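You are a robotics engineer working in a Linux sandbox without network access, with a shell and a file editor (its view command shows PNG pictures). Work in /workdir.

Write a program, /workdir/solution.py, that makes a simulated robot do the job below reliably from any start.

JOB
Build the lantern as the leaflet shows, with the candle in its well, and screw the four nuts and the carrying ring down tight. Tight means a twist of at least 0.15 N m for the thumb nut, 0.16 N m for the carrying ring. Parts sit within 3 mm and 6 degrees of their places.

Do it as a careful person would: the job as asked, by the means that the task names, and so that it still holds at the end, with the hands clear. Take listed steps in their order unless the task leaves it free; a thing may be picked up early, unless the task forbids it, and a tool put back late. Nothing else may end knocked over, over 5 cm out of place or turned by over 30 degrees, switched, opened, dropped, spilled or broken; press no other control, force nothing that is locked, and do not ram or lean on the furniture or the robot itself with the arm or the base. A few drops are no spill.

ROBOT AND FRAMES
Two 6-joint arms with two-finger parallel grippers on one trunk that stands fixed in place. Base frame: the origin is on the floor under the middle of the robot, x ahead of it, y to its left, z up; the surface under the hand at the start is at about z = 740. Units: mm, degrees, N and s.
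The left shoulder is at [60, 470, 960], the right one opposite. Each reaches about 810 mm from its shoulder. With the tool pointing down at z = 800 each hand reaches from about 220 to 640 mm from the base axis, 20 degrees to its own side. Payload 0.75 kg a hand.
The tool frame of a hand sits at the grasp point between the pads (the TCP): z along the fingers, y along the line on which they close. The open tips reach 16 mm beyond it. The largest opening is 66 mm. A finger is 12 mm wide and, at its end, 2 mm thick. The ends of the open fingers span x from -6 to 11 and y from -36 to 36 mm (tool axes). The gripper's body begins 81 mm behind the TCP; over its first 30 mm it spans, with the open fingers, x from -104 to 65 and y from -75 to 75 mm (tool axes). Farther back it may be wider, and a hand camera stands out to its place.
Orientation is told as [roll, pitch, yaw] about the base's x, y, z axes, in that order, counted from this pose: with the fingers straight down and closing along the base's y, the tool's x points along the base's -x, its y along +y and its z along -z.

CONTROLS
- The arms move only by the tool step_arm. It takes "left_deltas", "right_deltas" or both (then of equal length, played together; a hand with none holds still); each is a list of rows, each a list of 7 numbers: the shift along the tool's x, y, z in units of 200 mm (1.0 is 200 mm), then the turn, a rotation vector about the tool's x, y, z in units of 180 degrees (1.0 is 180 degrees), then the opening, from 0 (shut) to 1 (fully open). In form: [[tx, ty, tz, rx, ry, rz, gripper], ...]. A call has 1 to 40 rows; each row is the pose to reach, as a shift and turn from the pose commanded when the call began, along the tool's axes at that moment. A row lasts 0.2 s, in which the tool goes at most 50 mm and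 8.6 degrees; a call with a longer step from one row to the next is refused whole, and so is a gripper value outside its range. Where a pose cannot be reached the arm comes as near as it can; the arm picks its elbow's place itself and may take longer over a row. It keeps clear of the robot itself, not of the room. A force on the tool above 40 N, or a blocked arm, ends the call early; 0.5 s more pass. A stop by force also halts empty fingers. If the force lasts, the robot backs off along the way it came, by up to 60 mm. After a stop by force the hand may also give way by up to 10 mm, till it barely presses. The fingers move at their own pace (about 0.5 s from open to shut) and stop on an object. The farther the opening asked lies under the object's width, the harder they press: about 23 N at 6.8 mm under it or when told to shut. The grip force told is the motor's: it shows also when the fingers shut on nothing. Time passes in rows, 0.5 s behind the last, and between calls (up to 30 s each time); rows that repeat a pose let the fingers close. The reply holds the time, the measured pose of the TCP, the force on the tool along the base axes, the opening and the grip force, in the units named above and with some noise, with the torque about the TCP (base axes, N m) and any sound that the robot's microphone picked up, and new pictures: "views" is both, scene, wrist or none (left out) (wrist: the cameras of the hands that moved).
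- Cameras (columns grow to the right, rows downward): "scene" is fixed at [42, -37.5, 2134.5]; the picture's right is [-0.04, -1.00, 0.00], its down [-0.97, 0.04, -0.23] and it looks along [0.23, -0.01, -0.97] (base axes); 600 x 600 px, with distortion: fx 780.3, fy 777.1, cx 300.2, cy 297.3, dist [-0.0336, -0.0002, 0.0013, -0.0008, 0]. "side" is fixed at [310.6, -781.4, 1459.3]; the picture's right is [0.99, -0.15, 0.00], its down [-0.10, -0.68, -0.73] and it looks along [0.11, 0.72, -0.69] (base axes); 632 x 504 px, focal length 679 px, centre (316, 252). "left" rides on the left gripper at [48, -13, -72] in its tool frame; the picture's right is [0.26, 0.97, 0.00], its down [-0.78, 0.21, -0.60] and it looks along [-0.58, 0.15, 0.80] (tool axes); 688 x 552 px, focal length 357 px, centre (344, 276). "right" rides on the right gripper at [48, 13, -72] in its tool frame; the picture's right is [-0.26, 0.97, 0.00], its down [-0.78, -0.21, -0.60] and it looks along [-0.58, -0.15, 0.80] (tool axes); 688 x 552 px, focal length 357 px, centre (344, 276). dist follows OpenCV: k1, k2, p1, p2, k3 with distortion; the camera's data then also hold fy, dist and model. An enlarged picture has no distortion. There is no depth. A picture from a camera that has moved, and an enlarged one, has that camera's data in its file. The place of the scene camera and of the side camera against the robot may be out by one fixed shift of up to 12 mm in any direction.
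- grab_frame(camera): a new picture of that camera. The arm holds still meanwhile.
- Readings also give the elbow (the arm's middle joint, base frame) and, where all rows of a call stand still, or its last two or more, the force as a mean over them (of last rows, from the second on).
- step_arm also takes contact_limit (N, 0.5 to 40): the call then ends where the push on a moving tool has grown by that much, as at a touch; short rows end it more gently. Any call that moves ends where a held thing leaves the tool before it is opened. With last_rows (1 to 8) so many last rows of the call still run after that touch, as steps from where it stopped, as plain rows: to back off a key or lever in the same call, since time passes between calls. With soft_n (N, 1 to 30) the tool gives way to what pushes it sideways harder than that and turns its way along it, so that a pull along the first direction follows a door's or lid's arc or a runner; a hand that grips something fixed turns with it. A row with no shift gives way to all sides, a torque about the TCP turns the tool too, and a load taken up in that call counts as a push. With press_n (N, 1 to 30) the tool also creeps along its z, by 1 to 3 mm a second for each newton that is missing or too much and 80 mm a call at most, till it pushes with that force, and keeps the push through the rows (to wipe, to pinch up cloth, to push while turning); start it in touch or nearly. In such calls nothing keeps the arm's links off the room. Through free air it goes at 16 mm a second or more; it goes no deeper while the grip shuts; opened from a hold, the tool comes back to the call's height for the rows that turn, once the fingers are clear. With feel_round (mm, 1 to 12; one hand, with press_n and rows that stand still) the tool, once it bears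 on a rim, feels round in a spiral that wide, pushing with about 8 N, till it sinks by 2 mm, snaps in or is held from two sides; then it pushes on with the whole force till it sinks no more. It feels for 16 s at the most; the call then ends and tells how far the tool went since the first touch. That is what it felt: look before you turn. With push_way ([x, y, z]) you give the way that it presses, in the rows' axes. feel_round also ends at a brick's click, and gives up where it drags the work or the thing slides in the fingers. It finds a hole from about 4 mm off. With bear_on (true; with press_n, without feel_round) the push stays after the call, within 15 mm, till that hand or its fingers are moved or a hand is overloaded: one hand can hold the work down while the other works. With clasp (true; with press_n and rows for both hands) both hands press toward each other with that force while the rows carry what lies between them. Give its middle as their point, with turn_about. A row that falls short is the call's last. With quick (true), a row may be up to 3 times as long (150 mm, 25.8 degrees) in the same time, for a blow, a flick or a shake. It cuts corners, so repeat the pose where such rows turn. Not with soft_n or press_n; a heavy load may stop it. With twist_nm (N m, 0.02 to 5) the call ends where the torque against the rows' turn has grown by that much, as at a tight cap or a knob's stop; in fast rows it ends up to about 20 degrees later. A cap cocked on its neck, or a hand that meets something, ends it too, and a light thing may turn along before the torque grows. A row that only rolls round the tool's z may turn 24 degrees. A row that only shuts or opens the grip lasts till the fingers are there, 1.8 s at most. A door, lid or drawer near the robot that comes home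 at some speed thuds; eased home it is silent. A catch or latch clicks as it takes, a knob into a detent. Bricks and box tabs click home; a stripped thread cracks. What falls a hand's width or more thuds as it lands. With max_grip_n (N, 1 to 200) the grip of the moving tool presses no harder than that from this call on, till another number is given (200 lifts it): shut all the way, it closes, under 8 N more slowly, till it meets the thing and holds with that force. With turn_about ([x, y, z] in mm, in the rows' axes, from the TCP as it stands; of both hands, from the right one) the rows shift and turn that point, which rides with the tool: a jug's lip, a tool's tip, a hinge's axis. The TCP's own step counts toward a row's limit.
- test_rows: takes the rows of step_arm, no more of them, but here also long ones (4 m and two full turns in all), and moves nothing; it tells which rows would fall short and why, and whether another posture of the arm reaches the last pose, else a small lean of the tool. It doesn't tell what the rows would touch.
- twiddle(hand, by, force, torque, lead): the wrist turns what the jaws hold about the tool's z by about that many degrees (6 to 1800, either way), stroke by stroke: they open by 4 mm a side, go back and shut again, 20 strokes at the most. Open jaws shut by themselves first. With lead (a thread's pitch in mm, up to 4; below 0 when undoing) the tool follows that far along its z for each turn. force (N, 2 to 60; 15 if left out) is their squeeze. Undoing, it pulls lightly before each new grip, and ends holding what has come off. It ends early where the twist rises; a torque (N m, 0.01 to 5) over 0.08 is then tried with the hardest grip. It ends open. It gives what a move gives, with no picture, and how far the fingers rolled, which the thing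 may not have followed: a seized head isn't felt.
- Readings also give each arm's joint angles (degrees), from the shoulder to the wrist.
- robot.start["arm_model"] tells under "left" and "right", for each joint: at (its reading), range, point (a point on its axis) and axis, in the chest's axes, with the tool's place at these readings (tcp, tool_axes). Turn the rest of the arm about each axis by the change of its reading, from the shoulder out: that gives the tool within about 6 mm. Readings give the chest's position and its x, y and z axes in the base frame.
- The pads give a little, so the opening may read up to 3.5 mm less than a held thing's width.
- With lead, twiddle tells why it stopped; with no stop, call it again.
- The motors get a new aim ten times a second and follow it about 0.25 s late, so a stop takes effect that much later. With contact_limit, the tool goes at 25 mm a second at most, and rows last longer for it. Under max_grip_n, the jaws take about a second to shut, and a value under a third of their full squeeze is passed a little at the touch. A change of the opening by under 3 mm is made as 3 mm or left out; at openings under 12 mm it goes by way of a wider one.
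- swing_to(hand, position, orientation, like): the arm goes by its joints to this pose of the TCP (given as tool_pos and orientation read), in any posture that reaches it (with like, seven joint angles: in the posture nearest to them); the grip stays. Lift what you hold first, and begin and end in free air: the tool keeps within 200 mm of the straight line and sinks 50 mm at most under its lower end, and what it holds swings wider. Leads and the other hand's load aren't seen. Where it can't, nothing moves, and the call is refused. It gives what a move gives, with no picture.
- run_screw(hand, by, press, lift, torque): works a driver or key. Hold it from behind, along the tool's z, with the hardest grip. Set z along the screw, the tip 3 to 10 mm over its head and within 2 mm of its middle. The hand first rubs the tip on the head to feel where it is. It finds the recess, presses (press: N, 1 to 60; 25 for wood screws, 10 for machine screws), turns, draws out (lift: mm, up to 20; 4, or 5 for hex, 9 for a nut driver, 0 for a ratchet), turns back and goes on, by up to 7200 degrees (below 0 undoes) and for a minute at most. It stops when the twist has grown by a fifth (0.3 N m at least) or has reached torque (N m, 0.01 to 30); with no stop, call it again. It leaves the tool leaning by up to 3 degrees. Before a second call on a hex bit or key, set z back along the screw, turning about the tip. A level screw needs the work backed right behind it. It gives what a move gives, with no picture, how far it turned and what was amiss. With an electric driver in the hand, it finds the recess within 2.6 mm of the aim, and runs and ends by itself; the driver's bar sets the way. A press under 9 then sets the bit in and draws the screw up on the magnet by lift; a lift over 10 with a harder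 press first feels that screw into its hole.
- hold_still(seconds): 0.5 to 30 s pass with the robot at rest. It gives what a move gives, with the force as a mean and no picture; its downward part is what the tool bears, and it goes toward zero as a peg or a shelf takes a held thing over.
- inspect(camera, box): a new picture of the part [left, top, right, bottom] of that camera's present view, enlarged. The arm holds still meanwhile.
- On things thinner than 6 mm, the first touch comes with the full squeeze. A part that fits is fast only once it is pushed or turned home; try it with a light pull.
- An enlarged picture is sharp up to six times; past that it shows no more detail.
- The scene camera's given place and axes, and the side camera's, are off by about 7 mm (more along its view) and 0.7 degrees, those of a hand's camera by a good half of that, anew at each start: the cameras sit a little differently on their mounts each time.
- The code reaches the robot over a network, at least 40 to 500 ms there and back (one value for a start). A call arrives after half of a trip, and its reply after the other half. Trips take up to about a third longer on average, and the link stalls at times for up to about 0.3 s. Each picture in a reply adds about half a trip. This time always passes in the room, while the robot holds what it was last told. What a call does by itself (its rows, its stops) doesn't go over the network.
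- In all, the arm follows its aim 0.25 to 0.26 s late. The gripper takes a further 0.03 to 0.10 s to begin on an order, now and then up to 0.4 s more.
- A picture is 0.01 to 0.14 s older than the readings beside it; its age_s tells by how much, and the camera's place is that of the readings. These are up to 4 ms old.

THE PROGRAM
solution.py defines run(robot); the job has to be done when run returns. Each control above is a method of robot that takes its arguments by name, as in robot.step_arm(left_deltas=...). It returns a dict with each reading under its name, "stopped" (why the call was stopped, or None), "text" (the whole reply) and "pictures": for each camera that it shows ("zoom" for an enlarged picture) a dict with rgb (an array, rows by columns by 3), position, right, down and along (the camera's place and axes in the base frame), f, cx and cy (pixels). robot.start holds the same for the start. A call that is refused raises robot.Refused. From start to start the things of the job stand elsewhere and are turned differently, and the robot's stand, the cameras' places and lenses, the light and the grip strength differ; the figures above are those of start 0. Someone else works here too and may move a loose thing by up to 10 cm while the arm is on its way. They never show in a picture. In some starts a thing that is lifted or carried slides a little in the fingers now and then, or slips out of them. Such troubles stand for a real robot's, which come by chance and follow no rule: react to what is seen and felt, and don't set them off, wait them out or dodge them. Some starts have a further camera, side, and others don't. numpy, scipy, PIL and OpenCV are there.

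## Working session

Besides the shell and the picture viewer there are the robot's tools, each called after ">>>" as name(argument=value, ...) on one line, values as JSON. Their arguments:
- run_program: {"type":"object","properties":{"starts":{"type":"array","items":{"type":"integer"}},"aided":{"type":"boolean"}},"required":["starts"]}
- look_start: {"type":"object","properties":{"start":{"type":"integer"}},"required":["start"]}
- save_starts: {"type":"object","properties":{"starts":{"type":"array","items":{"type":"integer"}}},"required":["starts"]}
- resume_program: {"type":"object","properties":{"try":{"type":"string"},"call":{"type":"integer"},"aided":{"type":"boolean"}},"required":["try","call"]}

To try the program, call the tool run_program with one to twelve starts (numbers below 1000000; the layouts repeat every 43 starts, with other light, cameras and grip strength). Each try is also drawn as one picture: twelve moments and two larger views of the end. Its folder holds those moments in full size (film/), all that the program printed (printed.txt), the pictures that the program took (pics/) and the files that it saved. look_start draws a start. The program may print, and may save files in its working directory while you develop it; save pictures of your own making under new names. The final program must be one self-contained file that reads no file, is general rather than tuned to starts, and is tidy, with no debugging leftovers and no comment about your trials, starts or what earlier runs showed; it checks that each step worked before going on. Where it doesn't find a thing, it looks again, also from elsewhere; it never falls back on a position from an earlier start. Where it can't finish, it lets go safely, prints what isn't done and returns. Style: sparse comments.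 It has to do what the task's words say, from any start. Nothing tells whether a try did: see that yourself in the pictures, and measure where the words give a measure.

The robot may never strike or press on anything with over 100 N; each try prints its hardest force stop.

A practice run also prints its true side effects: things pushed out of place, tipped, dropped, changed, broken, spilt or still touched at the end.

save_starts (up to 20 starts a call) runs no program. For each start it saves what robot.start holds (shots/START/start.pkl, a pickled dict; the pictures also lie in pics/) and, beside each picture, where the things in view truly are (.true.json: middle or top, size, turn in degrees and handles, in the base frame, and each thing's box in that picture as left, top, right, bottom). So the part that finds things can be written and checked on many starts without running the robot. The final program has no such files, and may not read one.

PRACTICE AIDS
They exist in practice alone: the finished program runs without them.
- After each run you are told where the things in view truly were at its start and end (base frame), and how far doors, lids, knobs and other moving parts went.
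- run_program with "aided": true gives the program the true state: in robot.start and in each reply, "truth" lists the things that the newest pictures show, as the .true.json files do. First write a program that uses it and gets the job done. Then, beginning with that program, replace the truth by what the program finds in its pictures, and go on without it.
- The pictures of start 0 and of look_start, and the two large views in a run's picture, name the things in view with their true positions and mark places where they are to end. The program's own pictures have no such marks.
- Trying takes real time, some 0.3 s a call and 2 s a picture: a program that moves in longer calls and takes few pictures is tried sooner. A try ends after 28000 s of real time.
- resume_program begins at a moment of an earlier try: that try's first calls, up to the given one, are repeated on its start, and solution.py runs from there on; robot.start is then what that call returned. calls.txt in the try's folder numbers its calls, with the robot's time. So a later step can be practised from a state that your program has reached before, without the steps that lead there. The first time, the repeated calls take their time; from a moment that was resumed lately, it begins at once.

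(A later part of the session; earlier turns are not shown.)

```bash
cd /workdir; W=230 dev/lg 027_start5 765 800 -s | cut -c1-215; W=230 dev/lg 027_start5 555 590 -s | cut -c1-215
```

```text
#766  R 2r [1.7,-0.8,-7.7,0.2,0.9,0.2,31] -> t1186.6 [321.1,-102.9,907.2] [2.8,0,-145.3] F[0.1,0.9,-0.9] M[0.03,-0.01,0.03] gap 31.4 g0.1
#767  R 2r [-0.6,0.6,-8.3,0.5,0.8,0.3,31] -> t1187.5 [320.7,-103.1,911.7] [2.7,0.3,-145.3] F[2,1.8,0] M[0.03,-0.02,0] gap 31.4 g0.0
#768  R 2r [0,0,0,0,0,0,0] -> t1188.7 [320,-103.1,912] [2.7,0.3,-145.6] F[0.79,1.17,-0.8] M[0.06,-0.07,0.01] gap 18.5 g33.2
#769  R 1r [-5.2,1.2,16.6,-0.9,-2.2,-0.1,0] -> t1189.5 [320.1,-103.3,912] [2.7,0.4,-145.6] F[1.2,1.8,11.9] M[-0.06,0.11,-0.02] gap 18.5 g33.3
#770  R {'twist_nm': 0.15} 28r [0,0,0,-0,0,-44,0] -> t1195.6 [321.7,-109.2,910.6] [1.8,-2.4,-101.6] F[-0.7,-4.5,11.8] M[0.02,0.1,0.03] gap 18.5 g33.0
#771  R 1r [-1.4,3.1,-4.6,-0.2,0.4,0.1,0] -> t1196.4 [321.7,-109.2,910.6] [1.9,-2.4,-101.7] F[-0.3,-1.6,8.2] M[-0.06,0.03,-0.03] gap 18.5 g33.0
#772  R 2r [0,0,0,0,0,0,31] -> t1197.5 [321.3,-108.3,910.1] [1.9,-2.2,-101.6] F[0.34,0.51,2.49] M[-0.05,0.08,-0.01] gap 30.5 g0.1
#773  R 15r [0,0,0,0,-0,44.7,31] -> t1201.1 [320.6,-108.1,909] [2.8,-0.3,-146.6] F[1.2,0.4,0.2] M[-0.05,0.05,0.01] gap 30.5 g0.1
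LOOK r v774 base+:0.76/157(s21) nut:0.78/55 | miss [-0,-0.1,3,-0.7,0.2,0] true [319,-106,898] z891.0 y97 t0 B[281,-47,819] y77 t0
#775  R 2r [1.7,-1.5,-4.3,0.4,1.6,-1,31] -> t1202.4 [321.9,-106.6,907.4] [2.5,0.4,-145.4] F[0.8,2.9,-0.3] M[-0.06,0.04,0.01] gap 30.5 g0.1
#776  R 2r [-3.4,1.3,-7.4,0,0.1,0.6,31] -> t1203.4 [319.8,-109.5,913.5] [2.9,0.6,-145.9] F[1.6,1.1,-0.3] M[0.04,0.01,0] gap 30.5 g0.1
#777  R 2r [4.5,-1.2,9.7,0.4,-0.6,-0.2,31] -> t1204.3 [319.9,-107,911.5] [2.4,0.7,-145.9] F[-2.2,-2.4,0.5] M[-0.06,0.01,0.01] gap 30.5 g0.1
#778  R 2r [-1.4,2.1,1.3,-0.6,-0.6,-0.3,31] -> t1205.3 [320.5,-107.6,910.8] [2.6,0.4,-145.4] F[0.1,-0.8,-0.1] M[0.05,0,0] gap 30.5 g0.0
#779  R 2r [0,0,0,0,0,0,0] -> t1206.4 [320.6,-107.7,910.8] [2.6,0.4,-145.4] F[-1.75,-2.05,-0.17] M[0.06,-0.01,0.06] gap 18.5 g33.0
#780  R 1r [-5.2,1.5,8.2,-0.5,-1.3,-0.1,0] -> t1207.2 [320.7,-107.8,910.8] [2.6,0.3,-145.4] F[2.4,2.4,11.8] M[0.05,-0.03,-0.02] gap 18.5 g32.9
#781  R {'twist_nm': 0.15} 28r [0,0,0,-0,0,-44,0] -> t1213.3 [321.5,-111.7,909.7] [1.8,-2.3,-101.1] F[0.9,-1,10.7] M[0.07,0.03,0.04] gap 18.5 g33.2
#782  R 1r [0.4,1.2,-4.3,-0.2,0.4,-0.3,0] -> t1214.1 [321.5,-111.7,909.7] [1.8,-2.3,-101.1] F[-0.4,-0.3,7.2] M[0.05,0.05,0.03] gap 18.5 g32.9
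#783  R 2r [0,0,0,0,0,0,31] -> t1215.3 [320.8,-111.5,909.5] [1.8,-2.3,-101.1] F[0.06,0.14,2.02] M[-0.04,0.01,-0.02] gap 30.5 g0.0
#784  R 15r [0,0,0,-0,-0,44.7,31] -> t1218.8 [320.3,-112.4,907.2] [3,-0.6,-145.8] F[-0.5,0.2,0.4] M[-0.02,-0.01,0.01] gap 30.5 g0.0
LOOK r v785 base+:0.72/140(s18) nut:0.85/55 | miss [-0.1,0,2,-0.3,0.6,0] true [319,-110,897] z890.0 y143 t0 B[283,-49,819] y76 t0
#786  R 2r [-0.3,-0.7,-8.6,0.7,1.8,0.1,31] -> t1220.1 [320.6,-111.7,907.3] [2.8,0.1,-145.7] F[2.6,2.6,-0.8] M[-0.01,0.01,-0.01] gap 30.5 g0.1
#787  R 2r [-0.6,-1,-0.7,0.4,0,0.2,31] -> t1221.1 [319.4,-110.6,907.2] [2.4,0,-146] F[1.5,3,-0.9] M[0,-0.06,0] gap 30.5 g0.0
#788  R 2r [0.3,1.8,-0.7,-0.4,0.3,-0.2,31] -> t1222.0 [320.2,-112.5,908.4] [2.6,0.6,-146] F[1.7,3.3,-1.6] M[-0.02,0.05,-0.03] gap 30.5 g0.2
#789  R 2r [0,0,0,0,0,0,0] -> t1223.2 [318.7,-112.4,908.5] [2.6,0.4,-145.9] F[1.16,2.1,-0.37] M[-0.03,-0.04,-0.02] gap 18.5 g33.0
#790  R 1r [-4.7,0.8,15.4,-0.8,-2.1,-0.1,0] -> t1224.0 [318.8,-112.5,908.5] [2.7,0.5,-145.9] F[1.2,0.2,9.4] M[0.14,-0.02,-0.04] gap 18.5 g32.8
#791  R {'twist_nm': 0.15} 28r [0,0,0,-0,0,-44,0] -> t1230.1 [320.2,-117.3,907.5] [1.9,-2.4,-101.9] F[-1.2,-3,11.6] M[0,0.11,0.01] gap 18.5 g33.3
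#792  R 1r [-2,2.6,-4.2,0,-0.1,0.1,0] -> t1230.9 [320.1,-117.3,907.5] [1.9,-2.4,-101.9] F[-0.8,-0.8,7] M[0.16,-0.03,0.05] gap 18.5 g32.5
#793  R 2r [0,0,0,0,0,0,31] -> t1232.0 [320,-117.4,907.3] [1.9,-2.4,-101.9] F[0.18,-0.02,1.85] M[0.02,0,-0.03] gap 30.5 g0.0
#794  R 15r [0,0,0,-0,0,44.5,31] -> t1235.6 [318.8,-117.7,906.5] [3,-0.6,-146.6] F[0.5,1.2,0.3] M[-0.11,0.04,0] gap 30.5 g0.0
LOOK r v795 base+:0.78/130(s16) nut:0.85/55 | miss [0,0,1.1,0.3,0.8,-0] true [318,-114,896] z889.0 y-173 t0 B[284,-52,819] y74 t0
#796  R 2r [0.2,-1.1,-8.6,0.7,1.7,-0.7,31] -> t1236.8 [318.2,-117,906.2] [2.8,0,-146] F[1.6,2.6,-0.2] M[-0.02,0.05,0.01] gap 30.5 g0.1
#797  R 2r [1.8,-0.2,-3.3,0.5,0.4,0.4,31] -> t1237.8 [318.6,-116.5,907.6] [2.7,0.2,-145.9] F[1.3,1.9,-1.3] M[-0.03,0.02,0.01] gap 30.5 g0.2
#798  R 2r [0,0,0,0,0,0,0] -> t1239.0 [318.4,-116.3,907.8] [2.4,0.3,-145.9] F[1.37,1.5,-0.01] M[-0.03,-0.03,0.01] gap 18.5 g32.9
#799  R 1r [-5.4,1.3,16.5,-0.9,-2.3,-0.1,0] -> t1239.8 [318.5,-116.4,907.7] [2.4,0.4,-146] F[1.3,2.3,10.4] M[-0.04,0.07,0.01] gap 18.5 g33.0
#800  R {'twist_nm': 0.15} 28r [0,0,0,-0,-0,-44,0] -> t1246.0 [319.4,-121.2,906.6] [1.5,-2.3,-102.1] F[-1.9,-4.7,12.6] M[0.02,0.06,0.02] gap 18.5 g33.1
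#555  R 2r [1.7,-2.9,-3.5,0,0.6,-1,31] -> t892.9 [220.9,-71.2,908.2] [3,0.1,-131.7] F[-0.4,-1.6,-1.3] M[0.02,0.01,-0.03] gap 30.7 g0.0
#556  R 2r [1.5,0.8,-4,0.7,0.3,0.5,31] -> t893.8 [221.3,-69.6,909.6] [2.5,0.1,-131.7] F[-1.8,-1,-1.7] M[0.03,-0.06,0] gap 30.7 g0.0
#557  R 2r [0,0,0,0,0,0,0] -> t895.0 [221.6,-69.8,909.7] [2.5,0,-131.7] F[-0.8,-1.37,-0.33] M[0.01,-0.12,0.02] gap 19.8 g32.9
#558  R 1r [-5.3,1.6,11.6,-0.7,-1.7,-0.1,0] -> t895.7 [221.6,-69.9,909.7] [2.5,0,-131.7] F[-0.3,0.4,8.8] M[-0.03,-0.08,-0.02] gap 19.8 g33.5
#559  R {'twist_nm': 0.15} 28r [0,0,0,0,-0,-44,0] -> t901.9 [223.8,-71.8,908.5] [1.5,-2,-87.7] F[-0.4,-1.6,5.9] M[0.13,-0.11,0.02] gap 19.7 g32.8
#560  R 1r [0.9,2.4,-4,-0.2,0.6,-0,0] -> t902.6 [223.8,-71.7,908.5] [1.6,-2,-87.8] F[-0.5,-1.3,6.6] M[-0.03,0.09,-0.04] gap 19.7 g33.0
#561  R 2r [0,0,0,0,0,0,31] -> t903.6 [223.5,-71.5,908] [1.6,-1.9,-87.8] F[-0.02,-0.06,1.68] M[0.08,-0.03,0.01] gap 30.7 g0.1
#562  R 15r [0,0,0,0,-0,44.5,31] -> t907.2 [223.9,-71.1,907.6] [2.4,-0.1,-132.5] F[1.1,0.3,0.5] M[-0.07,-0.02,0] gap 30.7 g0.0
LOOK r v563 base+:0.77/52 nut:0.80/56 | miss [-0.8,0.2,2.6,-0.2,0.5,0] true [220,-69,897] z890.0 y50 t0 B[272,-20,819] y88 t0
#564  R 2r [1.3,-3.7,-4.1,-0.1,1,-0.5,31] -> t908.4 [221.8,-70.3,907.5] [2.7,0,-132] F[-0.2,-1.1,-0.7] M[0,0.03,0.03] gap 30.7 g0.0
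#565  R 2r [-1.1,0.2,-8.3,0.5,1.2,-0.4,31] -> t909.4 [221.8,-69.6,911.1] [2.5,0.5,-131.8] F[0.8,2.6,-1.5] M[0.03,0.03,0.01] gap 30.7 g0.1
#566  R 2r [-1,-0.1,4.3,-0.2,-0.6,0.3,31] -> t910.3 [221.6,-69.3,910.8] [2.5,0.7,-131.8] F[0.8,1.7,0.2] M[-0.04,-0.01,0.02] gap 30.7 g0.1
#567  R 2r [-3,-0.1,5.9,-0.3,-1.4,-0.1,31] -> t911.3 [219.7,-71.7,910.1] [2.7,0.1,-131.8] F[0.2,-0.1,0.6] M[0.03,-0.05,-0.02] gap 30.7 g0.1
#568  R 2r [0,0,0,0,0,0,0] -> t912.4 [220,-72,910] [2.6,0,-131.9] F[0.52,0.43,1.16] M[-0.05,-0.16,-0.04] gap 19.7 g32.8
#569  R 1r [-2.4,0.9,4.3,-0.3,-0.7,-0,0] -> t913.2 [220.1,-72,909.9] [2.6,0,-131.9] F[0.3,0.7,8.4] M[0.06,-0.1,0.02] gap 19.7 g32.9
#570  R {'twist_nm': 0.15} 28r [0,0,0,-0,0,-44,0] -> t919.8 [222.9,-78.4,908.2] [1.6,-2.9,-87.9] F[-0.5,-7.2,7.9] M[0.06,-0.09,0.07] gap 18.5 g32.9
#571  R 1r [-2.8,3.9,-3.6,-0.1,0.1,0.4,0] -> t920.5 [222.8,-78.4,908.2] [1.6,-2.9,-87.9] F[-0.4,-3.6,3.1] M[0.08,-0.17,0.01] gap 18.5 g33.1
#572  R 2r [0,0,0,0,0,0,31] -> t921.7 [222.8,-76.9,907.8] [1.7,-2.4,-87.9] F[0.41,0.46,0.78] M[-0.08,0.03,0] gap 30.5 g0.1
#573  R 15r [0,0,0,0,0,44.6,31] -> t925.2 [222.1,-77.4,907.6] [2.9,-0.7,-133.1] F[0.4,-1.6,-0.1] M[0.04,-0.07,-0.03] gap 30.5 g0.0
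LOOK r v574 base+:0.44/45! nut:0.79/56 | miss [-0.4,0.8,1.8,0.4,0.8,0] true [219,-75,896] z889.0 y110 t0 B[277,-35,819] y80 t0
#575  R 2r [0.5,-2.1,-7.3,0.6,2.1,-0.9,31] -> t926.9 [221,-75.3,908.2] [2.6,0.4,-131.9] F[1.2,2.4,0] M[-0.05,0,-0.01] gap 30.5 g0.1
#576  R 2r [0,0,0,0,0,0,0] -> t928.1 [221.2,-75.6,908.3] [2.6,0.5,-131.9] F[1.71,3.32,-0.05] M[-0.13,0.02,-0.01] gap 18.4 g32.2
#577  R 1r [-4,1.1,12.3,-0.7,-1.8,-0.1,0] -> t928.8 [221.2,-75.6,908.3] [2.6,0.5,-131.9] F[1,1.5,3.8] M[0.04,0.03,-0.01] gap 18.4 g32.9
#578  R {'twist_nm': 0.15} 28r [0,0,0,-0,0,-44,0] -> t935.0 [221.8,-75.8,907.2] [2.3,-1.5,-87.7] F[1.5,2.1,5.2] M[0.02,-0.03,0.01] gap 18.4 g33.6
#579  R 1r [1.5,1.2,-4,-0.3,0.6,0.1,0] -> t936.0 [221.7,-75.8,907.2] [2.4,-1.5,-87.8] F[1.1,1.6,-0.3] M[-0.02,-0.1,0.01] gap 18.4 g32.7
#580  R 2r [0,0,0,0,0,0,31] -> t936.9 [220.9,-76.2,907.1] [2.1,-1.5,-87.9] F[0.07,-0.13,0.22] M[0.04,-0.03,0] gap 31.4 g0.0
#581  R 15r [0,0,0,-0,0,44.2,31] -> t940.5 [219.4,-76.4,906.3] [2.7,0.3,-132.4] F[0.3,1.7,0.5] M[-0.05,0.04,-0.04] gap 31.4 g0.1
LOOK r v582 base+:0.56/41 nut:0.85/55 | miss [1,-4.5,1,1.5,0.2,-0] true [218,-75,895] z889.0 y156 t0 B[276,-35,819] y80 t0
#583  R 2r [5.7,4.2,-3.4,0.2,0.3,0.7,31] -> t942.1 [224.9,-77.2,908.5] [2.6,0.3,-132.4] F[-0.3,-0.6,0.1] M[-0.09,0.03,-0.02] gap 31.4 g0.0
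#584  R 2r [0,0,0,0,0,0,0] -> t943.2 [223.8,-76.8,908.8] [2.4,0.2,-132.3] F[-1.12,-2.35,-0.08] M[0.1,-0.06,-0.01] gap 18.4 g32.5
#585  R 1r [-5.9,0.8,7.4,-0.3,-1.4,-0,0] -> t944.0 [223.9,-76.9,908.8] [2.5,0.2,-132.5] F[-0.1,1.7,9] M[0.06,0.02,0.02] gap 18.4 g33.3
#586  R {'twist_nm': 0.15} 28r [0,0,0,-0,-0,-44,0] -> t950.2 [223.2,-76.8,907.6] [1.8,-1.4,-88.1] F[1.1,3,8.3] M[-0.05,-0.06,0.03] gap 18.4 g33.5
#587  R 1r [1.9,0.4,-4,-0.2,0.9,0,0] -> t950.9 [223.2,-76.7,907.6] [1.8,-1.4,-88.1] F[0.8,1.7,2] M[0.02,0,0.05] gap 18.4 g33.0
#588  R 2r [0,0,0,0,0,0,31] -> t952.0 [223.5,-77.4,906.1] [1.9,-1.5,-88.4] F[0.53,1.12,0.74] M[-0.06,0.02,0.03] gap 31.4 g0.0
#589  R 15r [0,0,0,-0,-0,44.2,31] -> t955.6 [223.5,-77.6,906] [2.3,0.1,-132.9] F[1.1,0.9,-0.2] M[-0.05,0.02,-0.03] gap 31.4 g0.0
LOOK r v590 base+:0.52/44! nut:0.89/56 | miss [-2.4,-4,0.2,1.2,-0.8,0] true [220,-77,894] z888.0 y-159 t0 B[277,-36,819] y80 t0
```

```bash
cd /workdir; W=200 dev/lg 027_start19 1695 1990 | cut -c1-170 | grep -v "search\|free_h"; dev/mv 027_start19 3 0.66 1698 1712 1729 1896 1941 1943
```

```text
1695 CHECKPOINT 1695 t2631.3 nut
1695 > install ring
1695 > ferry ring
1695 PLAN ring right cost 2.9 tilt 2/2 camz 0.03 w24 spot [-0,-4,7] to [378,-431,754]
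1697 LOOK r v1698 ring:0.94/107 | at [313.1,-283.5,748.2] y152 
1702 ! stopped in row 3 (right hand): the held thing left the tool; the commanded pose is now the measured one
1702 TROUBLE the ring is not in the fingers
1702 > recover
1706 > install ring
1706 DISCOVER ring True [312,-291,749] ring:0.89/114
1706 > ferry ring
1706 PLAN ring right cost 3.3 tilt 9/11 camz 0.03 w24 spot [-1,-4,7] to [408,-423,754]
1711 LOOK r v1712 ring:0.93/112 | at [313,-291.8,748.9] y176 
1716 > set_down right ring 
1717 LOOK r v1718 ring:0.90/105 | at [386.4,-409.4,772.2] y-124 
1723 LOOK r v1724 ring:0.90/115 | at [389.1,-411.1,749.1] y-100 
1723 CHECKPOINT 1724 t2688.7 ring
1723 > install ring
1723 > ferry ring 
1723 PLAN ring right cost 14.1 tilt 22/78 camz 0.98 w24 spot [-2,-4,5] to [304,-135,943]
1725 LOOK r v1726 ring:0.87/106 | at [389.2,-411,748.7] y-101 
1731 ! heard: thud | stopped in row 7 (right hand): the held thing left the tool; the commanded pose is now the measured one
1731 TROUBLE the arm was stopped on its way
1731 > recover
1735 > install ring
1735 DISCOVER ring True [364,-370,748] ring:0.90/113
1735 > ferry ring 
1735 PLAN ring right cost 16.7 tilt 11/90 camz 1.00 w24 spot [-2,-4,6] to [304,-135,943]
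1740 LOOK r v1741 ring:0.94/117 | at [363.9,-369.7,748.7] y96 
1748 > stand_by right  
1749 LOOK r v1750 roof+:0.71/28 ring:0.85/96 | miss [-0.6,0.1,16.3,-1.1,-1.3,-0] 
1749 LOOK l v1751 base+:0.73/226!(s39) roof+:0.68/170 ring:0.80/40 | miss [-0.7,0.1,16.1,-1,-1.4,0] 
1749 > enter right ring ring
1754 LOOK r v1755 roof+:0.73/11! ring:0.88/96 | miss [0.3,0.3,6,-0.9,-0.3,0] 
1754 LOOK l v1756 base+:0.66/234!(s31) roof+:0.87/154 ring:0.76/42 | miss [-0.6,0.3,6.1,-0.8,-0.3,-0] 
1759 LOOK r v1760 base+:0.90/94 ring:0.86/116 | miss [-0.3,0.7,6.8,-0.4,-0.3,0] 
1759 LOOK l v1761 base+:0.53/416!(s18) ring:0.82/80 | miss [-0.4,0.5,6.4,-0.1,-0.3,-0] 
1759 CHECKPOINT 1761 t2756.8 ring
1759 > screw ring
1763 LOOK r v1764 base+:0.61/248 ring:0.86/97 | miss [-0.1,0.2,6.3,0,-0.2,-0] 
1775 LOOK r v1776 base+:0.56/187 ring:0.87/100 | miss [0.1,-0.1,6.3,-0,-0.2,0]  B[305,-136,819] y61 t0
1783 LOOK r v1784 base+:0.57/186 ring:0.88/98 | miss [-0,0.1,5.9,0.1,0.3,-0]  B[305,-136,819] y61 t0
1792 LOOK r v1793 base+:0.58/179 ring:0.82/99 | miss [0,-0.1,5.5,-0.1,-0.5,0]  B[305,-136,819] y61 t0
1800 LOOK r v1801 base+:0.58/184 ring:0.83/99 | miss [-0,0.1,5,0.1,0.5,-0]  B[305,-136,819] y61 t0
1811 LOOK r v1812 base+:0.55/181! ring:0.84/99 | miss [0,-0.1,4.3,-0.1,-0.5,-0]  B[305,-135,819] y61 t0
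1819 LOOK r v1820 base+:0.56/187 ring:0.85/99 | miss [0.1,0.1,4.1,0.1,0.6,0]  B[305,-135,819] y61 t0
1828 LOOK r v1829 base+:0.63/189 ring:0.90/98 | miss [-0.1,-0,3.6,-0.1,-0.5,0]  B[305,-135,819] y61 t0
1836 LOOK r v1837 base+:0.61/177 ring:0.90/98 | miss [0.2,-0,3.2,0.1,0.5,0]  B[306,-135,819] y61 t0
1843 LOOK r v1844 base+:0.60/179 ring:0.84/98 | miss [-0.2,-0.1,2.5,-0.1,-0.5,-0]  B[306,-135,819] y61 t0
1851 LOOK r v1852 base+:0.46/174! ring:0.82/103 | miss [0.2,0.1,1.7,0.1,0.4,-0]  B[306,-135,819] y61 t0
1859 LOOK r v1860 base+:0.51/197! ring:0.88/98 | miss [-0.2,-0,1.2,-0.1,-0.5,-0]  B[306,-134,819] y61 t0
1867 LOOK r v1868 base+:0.52/203! ring:0.85/98 | miss [0.1,0,0.7,0.1,0.4,0]  B[306,-134,819] y61 t0
1872 ! stopped in row 6 (right hand): the torque grew by the amount asked; the commanded pose is now the measured one
1875 LOOK r v1876 base+:0.51/184! ring:0.79/98 | miss [0.1,0.1,0.7,0,0.4,-0]  B[306,-134,819] y61 t0
1938 TIGHTEN 0.268
1941 LOOK r v1942 base+:0.45/166! ring:0.44/104! | miss [0,0.1,0.6,-0.3,0.3,0]  B[306,-133,819] y61 t0
1941 LOOK r v1943 base+:0.46/168! ring:0.43/102! | miss [0,0.1,0.6,-0.3,0.3,0] 
1941 DISCOVER ring False [752,458,748] ring:0.45/65!
1941 TROUBLE the ring is not where it was
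1941 > install ring
1941 PLAN ring right cost 0.5 tilt 0/0 camz -0.00 w24 spot [0,0,7] to [304,-134,943]
1944 LOOK r v1945 base+:0.52/228! ring:0.81/95 | miss [0.3,0.2,1.1,-0,0,-0] 
1944 CHECKPOINT 1945 t3042.9 ring
1944 > screw ring
1946 LOOK r v1947 base+:0.55/239 ring:0.84/108 | miss [-0.2,0.1,1,-0.1,-0,0] 
1952 ! stopped in row 2 (right hand): the torque grew by the amount asked; the commanded pose is now the measured one
1955 LOOK r v1956 base+:0.48/167! ring:0.85/98 | miss [-0.2,0.1,0.9,0.1,-0.1,0]  B[306,-133,819] y61 t0
1965 TIGHTEN 0.260
1968 LOOK r v1969 base+:0.45/158! ring:0.84/96 | miss [-0.2,0.1,0.8,0.2,-0.3,0]  B[306,-133,819] y61 t0
1978 TIGHTEN 0.278
1980 LOOK r v1981 base+:0.49/145! ring:0.86/98 | miss [-0.2,0.1,0.7,0.1,-0.4,0]  B[306,-133,819] y60 t0
1982 CHECKPOINT 1982 t3088.2 ring
1983 CAL left [-0.66 -0.27 -0.28  2.68  0.18 -0.01] wrist [ 0.83 -0.32 -1.02  0.01 -0.18 -0.01] cam [ 0.32 -4.59 -4.26  0.23 -0.01 -0.36]
1983 CAL right [ 1.2   0.13  0.05 -4.79  0.27 -0.26] wrist [ 0.51  0.86 -0.38  0.03  0.03 -0.02] cam [-1.61  2.84  2.19 -0.12  0.39  0.08]
1983 CPU 161.088221984
```

View /workdir/view/a.png

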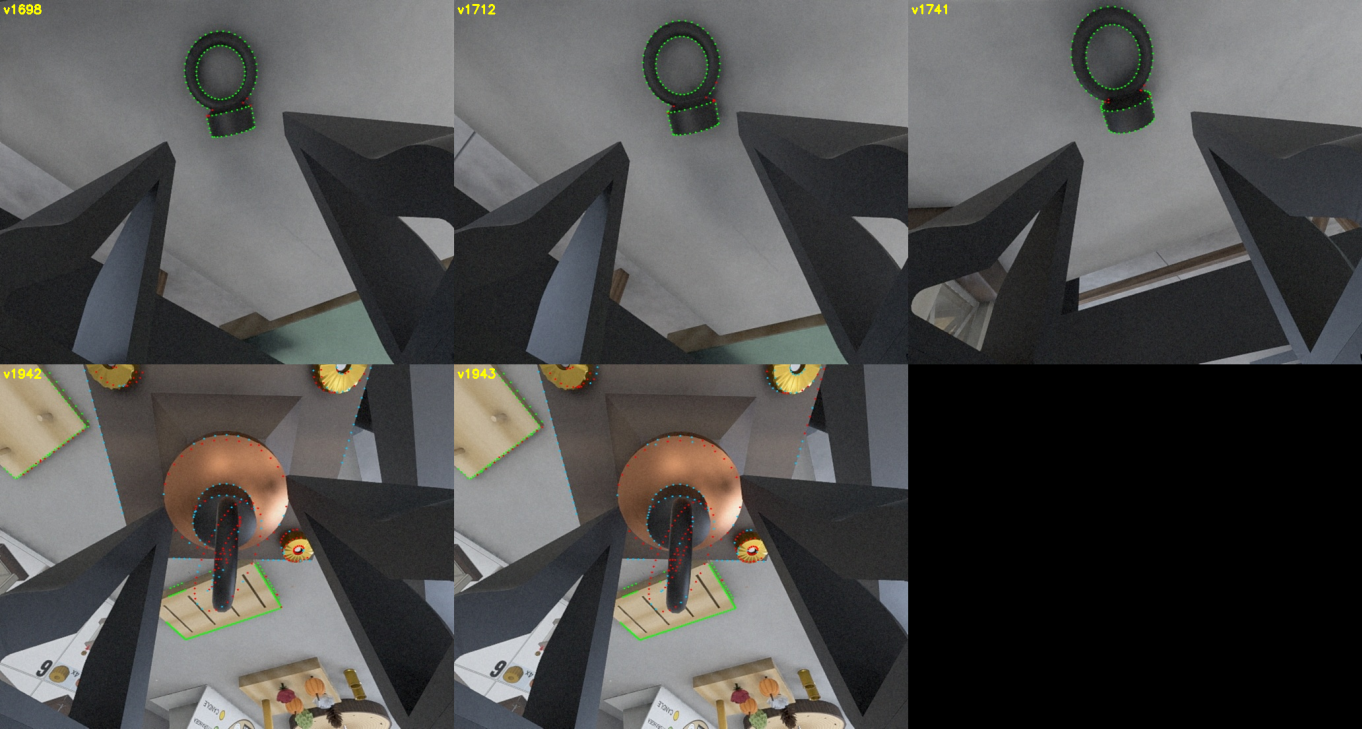

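```bash
cd /workdir; W=230 dev/lg 027_start19 1699 1703 -s | cut -c1-200;  W=230 dev/lg 027_start19 1713 1717 -s | cut -c1-200; W=230 dev/lg 027_start19 1727 1732 -s | cut -c1-200; W=230 dev/lg 027_start19 1742 1748 -s | cut -c1-200; echo; grep -c "held thing left" runs/02[567]*/log.txt; echo;  W=230 dev/lg 027_start19 203 210 -s | cut -c1-200
```

```text
#1699  R 3r [-4.6,3.5,31.8,-2.4,0.3,1,48] -> t2646.2 [307.3,-300.8,767.3] [-1,4.1,-122.3] F[-0.4,1.6,1] M[-0.01,0.05,-0.05] gap 47.9 g0.0
#1700  R 3r [-0.4,0.1,4.2,-0.1,-0,0,48] -> t2647.5 [306.7,-301.4,762.3] [-1,3.9,-122.3] F[-0.3,-0.1,1] M[-0.06,0.06,0.01] gap 47.9 g0.1
#1701  R 2r [0,0,0,0,0,0,0] -> t2649.3 [308,-301.2,762] [-0.7,4.2,-122.3] F[-0.03,-0.07,5.07] M[0.05,-0.09,0.01] gap 23.1 g20.8
#1702  R 3r [9.4,2.8,-29.5,-0.6,1.8,-0.2,0] -> t2650.8 [308.7,-300.3,784.8] [-0.8,4.5,-122.4] F[1,0.8,-1.3] M[-0.05,0.05,-0.01] gap 0.0 g16.8
! stopped in row 3 (right hand): the held thing left the tool; the commanded pose is now the measured one
TROUBLE the ring is not in the fingers
> recover
> free_hands
#1703  R 1r [0,0,0,0,0,0,0] -> t2651.8 [309,-300.3,784.9] [-0.6,4.5,-122.5] F[0.12,-0.38,0.14] M[0,-0.01,0.03] gap 0.0 g16.1
#1713  R 3r [1.5,11.6,25.2,1,1.7,1.3,48] -> t2673.3 [310.8,-311.9,766.9] [-10.3,8.4,-121.9] F[-1.4,-0.3,1.6] M[0,0.07,0.01] gap 47.9 g0.1
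#1714  R 3r [1.8,-0.5,4.2,-0.1,0,-0.5,48] -> t2674.6 [312.1,-310.9,762.5] [-10.4,8.6,-122] F[-2.7,-1.9,2] M[0.01,0.02,0.03] gap 47.9 g0.0
#1715  R 2r [0,0,0,0,0,0,0] -> t2675.9 [313.2,-310.1,763.1] [-10.2,8.7,-121.7] F[-1.96,-1.15,1.03] M[0.03,-0.06,0.03] gap 22.8 g21.2
#1716  R 3r [7.6,-3.4,-28.5,-0.3,1,-0.4,0] -> t2677.3 [312.6,-309.7,784.9] [-10.3,8.9,-121.1] F[0.5,0.4,-2.3] M[0.02,-0.06,-0.02] gap 22.8 g20.6
> set_down right ring 
#1717  R 16r [-53.4,136.2,-27,-8.2,-2,-88.3,0] -> t2681.2 [408.9,-423.3,787.1] [13.6,3.6,-32.5] F[0,0.5,0.3] M[0.03,0.07,-0.01] gap 22.8 g21.1
LOOK r v1718 ring:0.90/105 | at [386.4,-409.4,772.2] y-124 
#1727  R 3r [10.1,-5.3,27.4,0.3,-0.9,0.1,48] -> t2695.2 [400.9,-427.1,764.4] [6.4,-20.5,-36.4] F[0.4,-0.3,0.3] M[-0.02,0.01,-0.06] gap 48.6 g0.1
#1728  R 3r [-2.8,1.8,3.5,0.2,-0.6,0.2,48] -> t2696.5 [401,-427.6,759.9] [5.8,-20.8,-36.5] F[-2.1,-0.7,1.6] M[0.08,0.02,0.01] gap 48.6 g0.2
#1729  R 2r [0,0,0,0,0,0,0] -> t2697.8 [401.2,-427.4,759.9] [5.8,-20.8,-36.6] F[-2.07,-0.31,1.17] M[-0.03,0.04,0] gap 21.3 g21.0
#1730  R 3r [-10.8,3.3,-25.8,-0.7,-0.4,0.3,0] -> t2699.2 [402.2,-426.6,781.4] [6.2,-20.6,-36.7] F[1.1,0.3,-1.6] M[0.05,-0.03,0.02] gap 21.3 g21.0
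#1731  R 25r [154.5,211.2,-236.8,9.2,102.7,-7.4,0] -> t2701.2 [399.4,-419,974.5] [7.9,-19.1,-35] F[-0.1,0.4,-2.7] M[-0.01,-0.08,0] gap 0.0 g14.4
! heard: thud | stopped in row 7 (right hand): the held thing left the tool; the commanded pose is now the measured one
TROUBLE the arm was stopped on its way
> recover
> free_hands
#1732  R 1r [0,0,0,0,0,0,0] -> t2702.2 [399.3,-418.7,974.7] [7.9,-19,-35] F[-0.03,0.04,-0.41] M[0,-0.02,-0.01] gap 0.0 g14.8
#1742  R 3r [6.7,0.4,25.1,0.5,0.1,1.4,48] -> t2723.7 [349.7,-364,766.1] [1.3,-11.3,163.4] F[1.6,-0.1,0.6] M[-0.03,0.04,0.03] gap 47.9 g0.0
#1743  R 3r [3.3,-5.4,1.6,0.3,0.4,-0.2,48] -> t2725.0 [348.8,-362.5,761.8] [1.5,-11.7,162.9] F[-1.7,-1.2,1.5] M[-0.03,0.06,0.04] gap 47.9 g0.0
#1744  R 2r [1.7,-1.7,-4.1,0.4,0.7,-0.5,48] -> t2726.1 [349.9,-362,761.9] [1.2,-11.4,163.4] F[-0.3,0.2,-0.6] M[0,0.04,0.01] gap 47.9 g0.1
#1745  R 2r [0,0,0,0,0,0,0] -> t2727.4 [350.2,-361.8,762] [1.2,-11.3,163.2] F[-0.27,0.07,-0.01] M[0.04,0.06,0.03] gap 21.3 g21.1
#1746  R 3r [-4.4,0.7,-25.5,0.2,0.2,0.2,0] -> t2728.7 [349.9,-361.4,785.1] [1,-11.5,163.3] F[0.5,0,-2.1] M[0,-0.11,-0.02] gap 21.3 g21.2
#1747  R 35r [-125.2,-195.5,-186.6,107.1,34.7,-129.3,0] -> t2736.5 [322.9,-147.9,993.1] [95.2,82.7,55.3] F[-2.3,-2,0.5] M[-0.04,-0.05,-0.04] gap 21.3 g21.1
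#1748  R 3r [-22.7,2.3,0.8,-1.1,2.2,5.9,0] -> t2737.8 [326.4,-142.5,972.1] [156.9,86.3,116.3] F[-1.4,-0.6,0.2] M[0.07,0.05,0.06] gap 21.3 g21.0
> stand_by right  

runs/025_start0/log.txt:2
runs/025_start15/log.txt:1
runs/025_start21/log.txt:0
runs/025_start27/log.txt:0
runs/025_start3/log.txt:1
runs/025_start32/log.txt:0
runs/025_start4/log.txt:0
runs/025_start8/log.txt:1
runs/026_start0/log.txt:0
runs/026_start15/log.txt:0
runs/026_start21/log.txt:0
runs/026_start3/log.txt:0
runs/026_start32/log.txt:0
runs/026_start8/log.txt:0
runs/027_start0/log.txt:0
runs/027_start10/log.txt:0
runs/027_start19/log.txt:2
runs/027_start28/log.txt:0
runs/027_start29/log.txt:0
runs/027_start32/log.txt:0
runs/027_start5/log.txt:0
runs/027_start6/log.txt:0

#203  R 3r [-15.2,5.4,28.5,-0,0.1,1,25] -> t378.5 [384.2,91.4,868.3] [-4.3,25.5,-94.5] F[0.9,1.1,1.3] M[-0.06,0,0] gap 24.8 g0.0
#204  R 5r [-2.4,-4.3,7.5,0.4,-0.2,-0.4,25] -> t380.2 [380.7,92,858] [-4.4,25.1,-94.3] F[1.2,1.5,1.1] M[-0.08,0.01,0.05] gap 24.8 g0.1
#205  R 2r [2.6,2.6,-10.3,-0.1,0.5,0.1,25] -> t381.4 [379.4,87.9,850.5] [-5.4,24.4,-94.6] F[4.2,5.5,0.2] M[-0.11,0.03,0.03] gap 24.8 g0.1
#206  R 2r [9.9,-0.2,-8.8,-0.9,1.1,-0.4,25] -> t382.5 [381.7,91.3,861.1] [-4.9,25.3,-94.4] F[0.2,0.5,-1.6] M[0.03,0,-0.01] gap 24.8 g0.1
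#207  R 2r [0,0,0,0,0,0,0] -> t383.8 [382.2,92.1,861.7] [-4.7,25.6,-94.4] F[1.88,2.56,-0.26] M[-0.05,0.03,0.01] gap 2.1 g21.2
#208  R 4r [14.4,-2.2,-30.5,0.1,0.2,-0.3,0] -> t385.3 [381.1,90.4,887.3] [-5.2,25,-94.4] F[0.7,1.3,-2.4] M[0.06,-0.02,-0.06] gap 2.1 g21.5
#209  R 32r [-156.7,-14.1,-190,60,-1.2,-149.3,0] -> t392.5 [368.6,-131.5,1004.1] [4.3,18.5,70.4] F[4.1,4.6,3.9] M[0.02,-0.02,0.05] gap 1.8 g21.3
> stand_by right  
#210  L 29r [143.3,-673.1,22.4,32.6,-37.1,63.8,58] -> t399.3 [226.6,-10.2,998.7] [5,-42.4,-53.3] F[0.4,-1.3,1.7] M[0.04,0.04,0.09] gap 57.7 g0.1
LOOK l v211 roof:0.90/174 base+:0.87/599 pane:0.79/241(s37) | miss [-4.3,7.3,112.2,1.3,2.7,-0.3] true [371,-134,934] z875.0 y70 t3 B[320,-119,819] y70 t0
LOOK r v212 roof:0.97/74 base+:0.86/421 pane:0.48/127! | miss [-4.2,7.4,112,1.4,2.6,-0.1] true [371,-134,934] z875.0 y70 t3 B[320,-119,819] y70 t0
> enter right pane pane
```

```bash
cd /workdir; W=200 dev/lg 027_start28 225 262 | cut -c1-170 | grep -v "search\|free_h"; echo ......; W=200 dev/lg 027_start28 415 470 | cut -c1-170 | grep -v "search\|free_h"; echo .....;  W=200 dev/lg 027_start10 40 52 -s | cut -c1-190
```

```text
225 > stand_by right  
226 LOOK l v227 roof:0.92/137 base+:0.79/496 pane:0.84/218 | miss [0.3,-0.7,125.1,0.1,-0.6,0.4] true [460,-130,946] z888.0 y-102 t1 B[410,-119,819] y78 t0
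226 LOOK r v228 base+:0.78/175 pane:0.75/159(s25) | miss [-0.9,-0.6,122.8,0.2,-0.4,-0] true [460,-130,946] z888.0 y-102 t1 B[410,-119,819] y78 t0
226 > enter right pane pane
231 LOOK l v232 roof:0.85/125 base+:0.74/498 pane:0.86/207 | miss [-1.3,-0.3,108.5,-0.7,0.4,0.8] true [458,-131,929] z872.0 y-102 t0 B[410,-119,819] y78 t0
231 LOOK r v233 base+:0.75/224 pane:0.81/156(s25) | miss [-1.8,-0.2,107.9,0,0.4,0.4] true [458,-131,929] z872.0 y-102 t0 B[410,-119,819] y78 t0
231 > lower right pane pane
234 LOOK l v235 roof:0.94/115 base+:0.80/471 pane:0.79/108 | miss [-0.7,-1.2,9.1,-0.7,0.4,0.4] true [459,-130,830] z773.0 y-101 t0 B[410,-119,819] y78 t0
234 LOOK r v236 base+:0.77/302(s14) pane:0.84/37 | miss [-0.8,-1.6,8.9,-0.8,0.5,0.7] true [459,-130,830] z773.0 y-101 t0 B[410,-119,819] y78 t0
237 LOOK l v238 roof:0.97/90 base+:0.74/440 pane:0.86/78 | miss [0.5,-1.4,-0,-1.2,-0.3,0.9] true [459,-129,821] z764.0 y-101 t0 B[410,-119,819] y78 t0
237 LOOK r v239 base+:0.71/292 pane:0.90/21 | miss [-0,-2.3,-0.5,-1.2,-0.1,0.9] true [459,-129,821] z764.0 y-101 t0 B[410,-119,819] y78 t0
242 LOOK l v243 base+:0.76/492 roof:0.91/109 pane:0.87/104 | miss [-0.1,-1.6,-0.9,-0.8,-0.2,1.3] true [459,-129,821] z764.0 y-102 t0
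242 LOOK r v244 base+:0.77/363 pane:0.89/80 | miss [-0.1,-1.3,-0.8,-0.8,0,0.7] true [459,-129,821] z764.0 y-102 t0
242 CHECKPOINT 244 t405.2 pane
242 > install pane
242 PLAN pane left cost 9.6 tilt 39/39 camz 0.63 w3 spot [0,0,102] to [361,-105,764]
246 LOOK l v247 base+:0.91/226 pane:0.73/210 | at [528.3,54,802.8] y90 true [530,50,803] z746.0 y-90 t0
253 > stand_by left  
254 LOOK r v255 roof:0.91/201 base+:0.84/548 pane:0.77/117 | miss [1.7,0.3,124.7,-1.5,-0.6,0.4] true [358,-108,946] z889.0 y-103 t1 B[410,-119,819] y78 t0
254 LOOK l v256 base+:0.81/270 pane:0.49/122! | miss [1.3,0.1,125.9,-1.8,-0.4,0.5] true [358,-108,946] z889.0 y-103 t1 B[410,-119,819] y78 t0
254 TROUBLE the pane has slipped in the fingers
254 > recover
254 > put_back left pane
259 > stand_by left  
261 LOOK r v262 base+:0.88/253 roof:0.85/13! rack:0.94/112 pane:0.83/120 | at [477.8,52.7,828.1] y89 true [477,49,828] z771.0 y-91 t1
261 LOOK l v263 base+:0.88/205 rack:0.88/51 pane:0.72/125(s14) | at [475.5,52.6,826.2] y89 true [477,49,828] z771.0 y-91 t1
261 > enter left pane pane
......
417 > stand_by left  
418 LOOK r v419 base+:0.76/484 pane:0.85/111 | miss [1.9,0.3,128.4,-0.3,0.2,0.5] true [419,-71,949] z892.0 y-11 t0 B[410,-119,819] y78 t0
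418 LOOK l v420 roof:0.99/148 base+:0.78/198 pane:0.74/117 | miss [1.9,1,128.5,-0.2,0.2,0.5] true [419,-71,949] z892.0 y-11 t0 B[410,-119,819] y78 t0
418 > enter left pane pane
424 LOOK r v425 base+:0.72/482!(s33) pane:0.82/121 | miss [3.5,2.2,115.4,0.3,-0.7,-0.3] true [418,-73,935] z878.0 y-12 t1 B[410,-119,819] y78 t0
424 LOOK l v426 roof:0.99/144 base+:0.77/240 pane:0.71/120 | miss [3.3,4.2,115.5,0.8,-0.6,0.2] true [418,-73,935] z878.0 y-12 t1 B[410,-119,819] y78 t0
427 LOOK r v428 base+:0.78/485(s37) pane:0.84/129 | miss [1,-2.3,106.4,-0.8,-0.4,-0.7] true [420,-70,927] z870.0 y-13 t0 B[410,-119,819] y78 t0
427 LOOK l v429 roof:0.99/128 base+:0.73/243 pane:0.63/116 | miss [1,-1.2,106.3,-0.7,-0.4,-1.2] true [420,-70,927] z870.0 y-13 t0 B[410,-119,819] y78 t0
427 > lower left pane pane
430 LOOK r v431 base+:0.67/471 pane:0.84/128 | miss [-1,-1.3,15.5,-0.5,0.2,-0.2] true [422,-72,837] z780.0 y-12 t0 B[410,-119,819] y78 t0
430 LOOK l v432 base+:0.73/335(s48) pane:0.80/96 | miss [-1,0.3,15.2,-0.3,0.2,0] true [422,-72,837] z780.0 y-12 t0 B[410,-119,819] y78 t0
433 LOOK r v434 base+:0.72/425 pane:0.89/90 | miss [1.7,-3.4,-0.6,-0.7,-1,0.5] true [421,-70,821] z764.0 y-12 t1 B[410,-119,819] y78 t0
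433 LOOK l v435 base+:0.66/288 pane:0.74/68 | miss [1.3,-2.4,-0.5,-0.8,-0.8,0.2] true [421,-70,821] z764.0 y-12 t1 B[410,-119,819] y78 t0
438 LOOK r v439 base+:0.76/487 pane:0.85/133 | miss [2.1,-4.2,-1.4,-1,-0.8,1.5] true [421,-70,821] z764.0 y-12 t0
438 LOOK l v440 base+:0.66/426 pane:0.64/152(s16) | miss [1.2,-3,-0.4,-1.3,-0.4,0.3] true [421,-70,821] z764.0 y-12 t0
438 TROUBLE the pane does not sit in its place
438 > recover
442 > install pane
442 PLAN pane right cost 1.0 tilt 1/0 camz 0.00 w3 spot [0,0,78] to [419,-67,764]
445 LOOK r v446 base+:0.74/396 pane:0.74/144 | miss [0.3,-2.5,-0.5,-1.2,-0.4,0.2] true [421,-70,821] z764.0 y-12 t0
445 CHECKPOINT 446 t718.1 pane
445 > install pane
445 > ferry pane
445 PLAN pane left cost 25.1 tilt 46/46 camz 0.72 w3 spot [0,0,78] to [478,54,746]
448 LOOK l v449 base+:0.69/166 pane:0.79/166 | at [627.5,55,802.9] y91 true [630,50,803] z746.0 y-90 t0
452 TROUBLE the pane was not grasped
452 > recover
456 > install pane
456 > ferry pane
456 PLAN pane left cost 24.2 tilt 46/46 camz 0.72 w3 spot [22,0,102] to [478,54,746]
459 LOOK l v460 base+:0.72/208 pane:0.59/206 | at [624,47.5,802.9] y84 true [627,49,803] z746.0 y-90 t4
462 ! left hand out of reach,approached as far as the arm can: row 4 (row 4: joint 2 at its end (1 is at the shoulder); short by 3.0 mm and 0.0 degrees)
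463 ! left hand out of reach,approached as far as the arm can: row 1 (row 1: joint 2 at its end (1 is at the shoulder); short by 7.0 mm and 0.0 degrees)
467 > stand_by left  
468 LOOK r v469 base+:0.57/152 rack:0.96/95 pane:0.76/177 | at [471.6,64.5,820.5] y90 true [473,61,820] z762.0 y-90 t3
468 LOOK l v470 base+:0.74/156 rack:0.95/62 pane:0.71/155 | at [470.6,64.8,818.7] y90 true [472,61,820] z762.0 y-90 t3
468 > enter left pane pane
.....
#42  R 16r [-206.9,39.2,212,0.8,-0.9,67.6,38.5] -> t92.0 [232.3,-177.2,813.6] [-2.3,0,65.4] F[0.5,1.1,1.2] M[-0.07,0.07,-0.05] gap 37.9 g0.1
! right hand out of reach,approached as far as the arm can: row 14 (row 14: the arm would meet the robot's body; short by 3.0 mm and 0.0 degrees)
LOOK r v43 base:1.00/55 nut:0.89/55 | at [229.8,-175.8,746.5] y-0 true [227,-177,746] z740.0 y19 t0
#44  R 4r [-2.2,4.6,41.9,-0.6,-0.1,-0.2,38.5] -> t94.6 [232.2,-173.9,783.7] [-1.9,-0.1,65.7] F[0.2,0.3,2] M[-0.06,0.03,0.03] gap 37.9 g0.0
! right hand out of reach,approached as far as the arm can: row 3 (row 3: the arm would meet the robot's body; short by 14.0 mm and 0.0 degrees)
#45  R 9r [0.3,2.3,17.2,-0.3,-0,0.1,38.5] -> t96.4 [231.9,-174.1,782.3] [-1.9,-0.1,65.7] F[1,0.4,0.9] M[-0.04,0.06,0.02] gap 37.9 g0.0
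! right hand out of reach,approached as far as the arm can: row 4 (row 4: the arm would meet the robot's body; short by 5.0 mm and 0.0 degrees)
#46  R 2r [-0.2,2.3,14.9,-0.3,-0.1,0.1,38.5] -> t97.6 [231.8,-174.3,782.1] [-1.9,-0.1,65.7] F[-0.3,0.5,1.7] M[-0.05,0.06,0.02] gap 37.9 g0.0
! right hand out of reach,approached as far as the arm can: row 1 (row 1: the arm would meet the robot's body; short by 16.0 mm and 0.0 degrees)
#47  R 2r [-1.4,2.5,19.9,-0.4,-0.3,0.1,38.5] -> t98.8 [231.7,-174.5,781.9] [-1.8,-0.1,65.7] F[0.7,0.1,1.2] M[-0.06,-0.01,0] gap 37.9 g0.0
! right hand out of reach,approached as far as the arm can: row 1 (row 1: the arm would meet the robot's body; short by 20.0 mm and 0.0 degrees)
#48  R 2r [0,0,0,0,0,0,0] -> t100.5 [231.3,-174.9,781.5] [-1.8,0,65.7] F[0.22,0.4,1.04] M[-0.05,0.03,-0.02] gap 0.0 g26.2
TROUBLE the nut was not grasped
> recover
> free_hands
#49  R 1r [-0.4,-0.4,-1,0.1,-0.1,-0.1,0] -> t101.6 [231.3,-175,781.4] [-1.8,0,65.7] F[0.2,0.2,0.8] M[0,-0.01,0] gap 0.0 g25.9
#50  R 2r [0,0,0,0,0,0,12] -> t103.3 [231.2,-175.1,781.3] [-1.8,0,65.7] F[-0.46,-0.6,0.49] M[0.02,-0.02,-0.01] gap 12.0 g0.0
#51  R 5r [-5.4,-3.4,-59.5,0.5,-1.5,0.3,12] -> t105.3 [232.9,-175.2,833.8] [-2.3,0,65.6] F[0.4,0.6,-1.4] M[0.05,-0.01,0] gap 12.0 g0.0
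#52  R 24r [480.9,-114.1,-285.6,9.9,2.7,85.2,12] -> t111.2 [126.7,-658.4,1118.7] [-6.1,-6.5,-20] F[0.5,-1.7,2.3] M[-0.06,-0.01,-0.03] gap 12.0 g0.0
> make_room
> search 
> ferry nut
PLAN nut right cost 1.3 tilt 0/0 camz 0.00 w20.5 spot [0,0,7] to [269,32,740]
```

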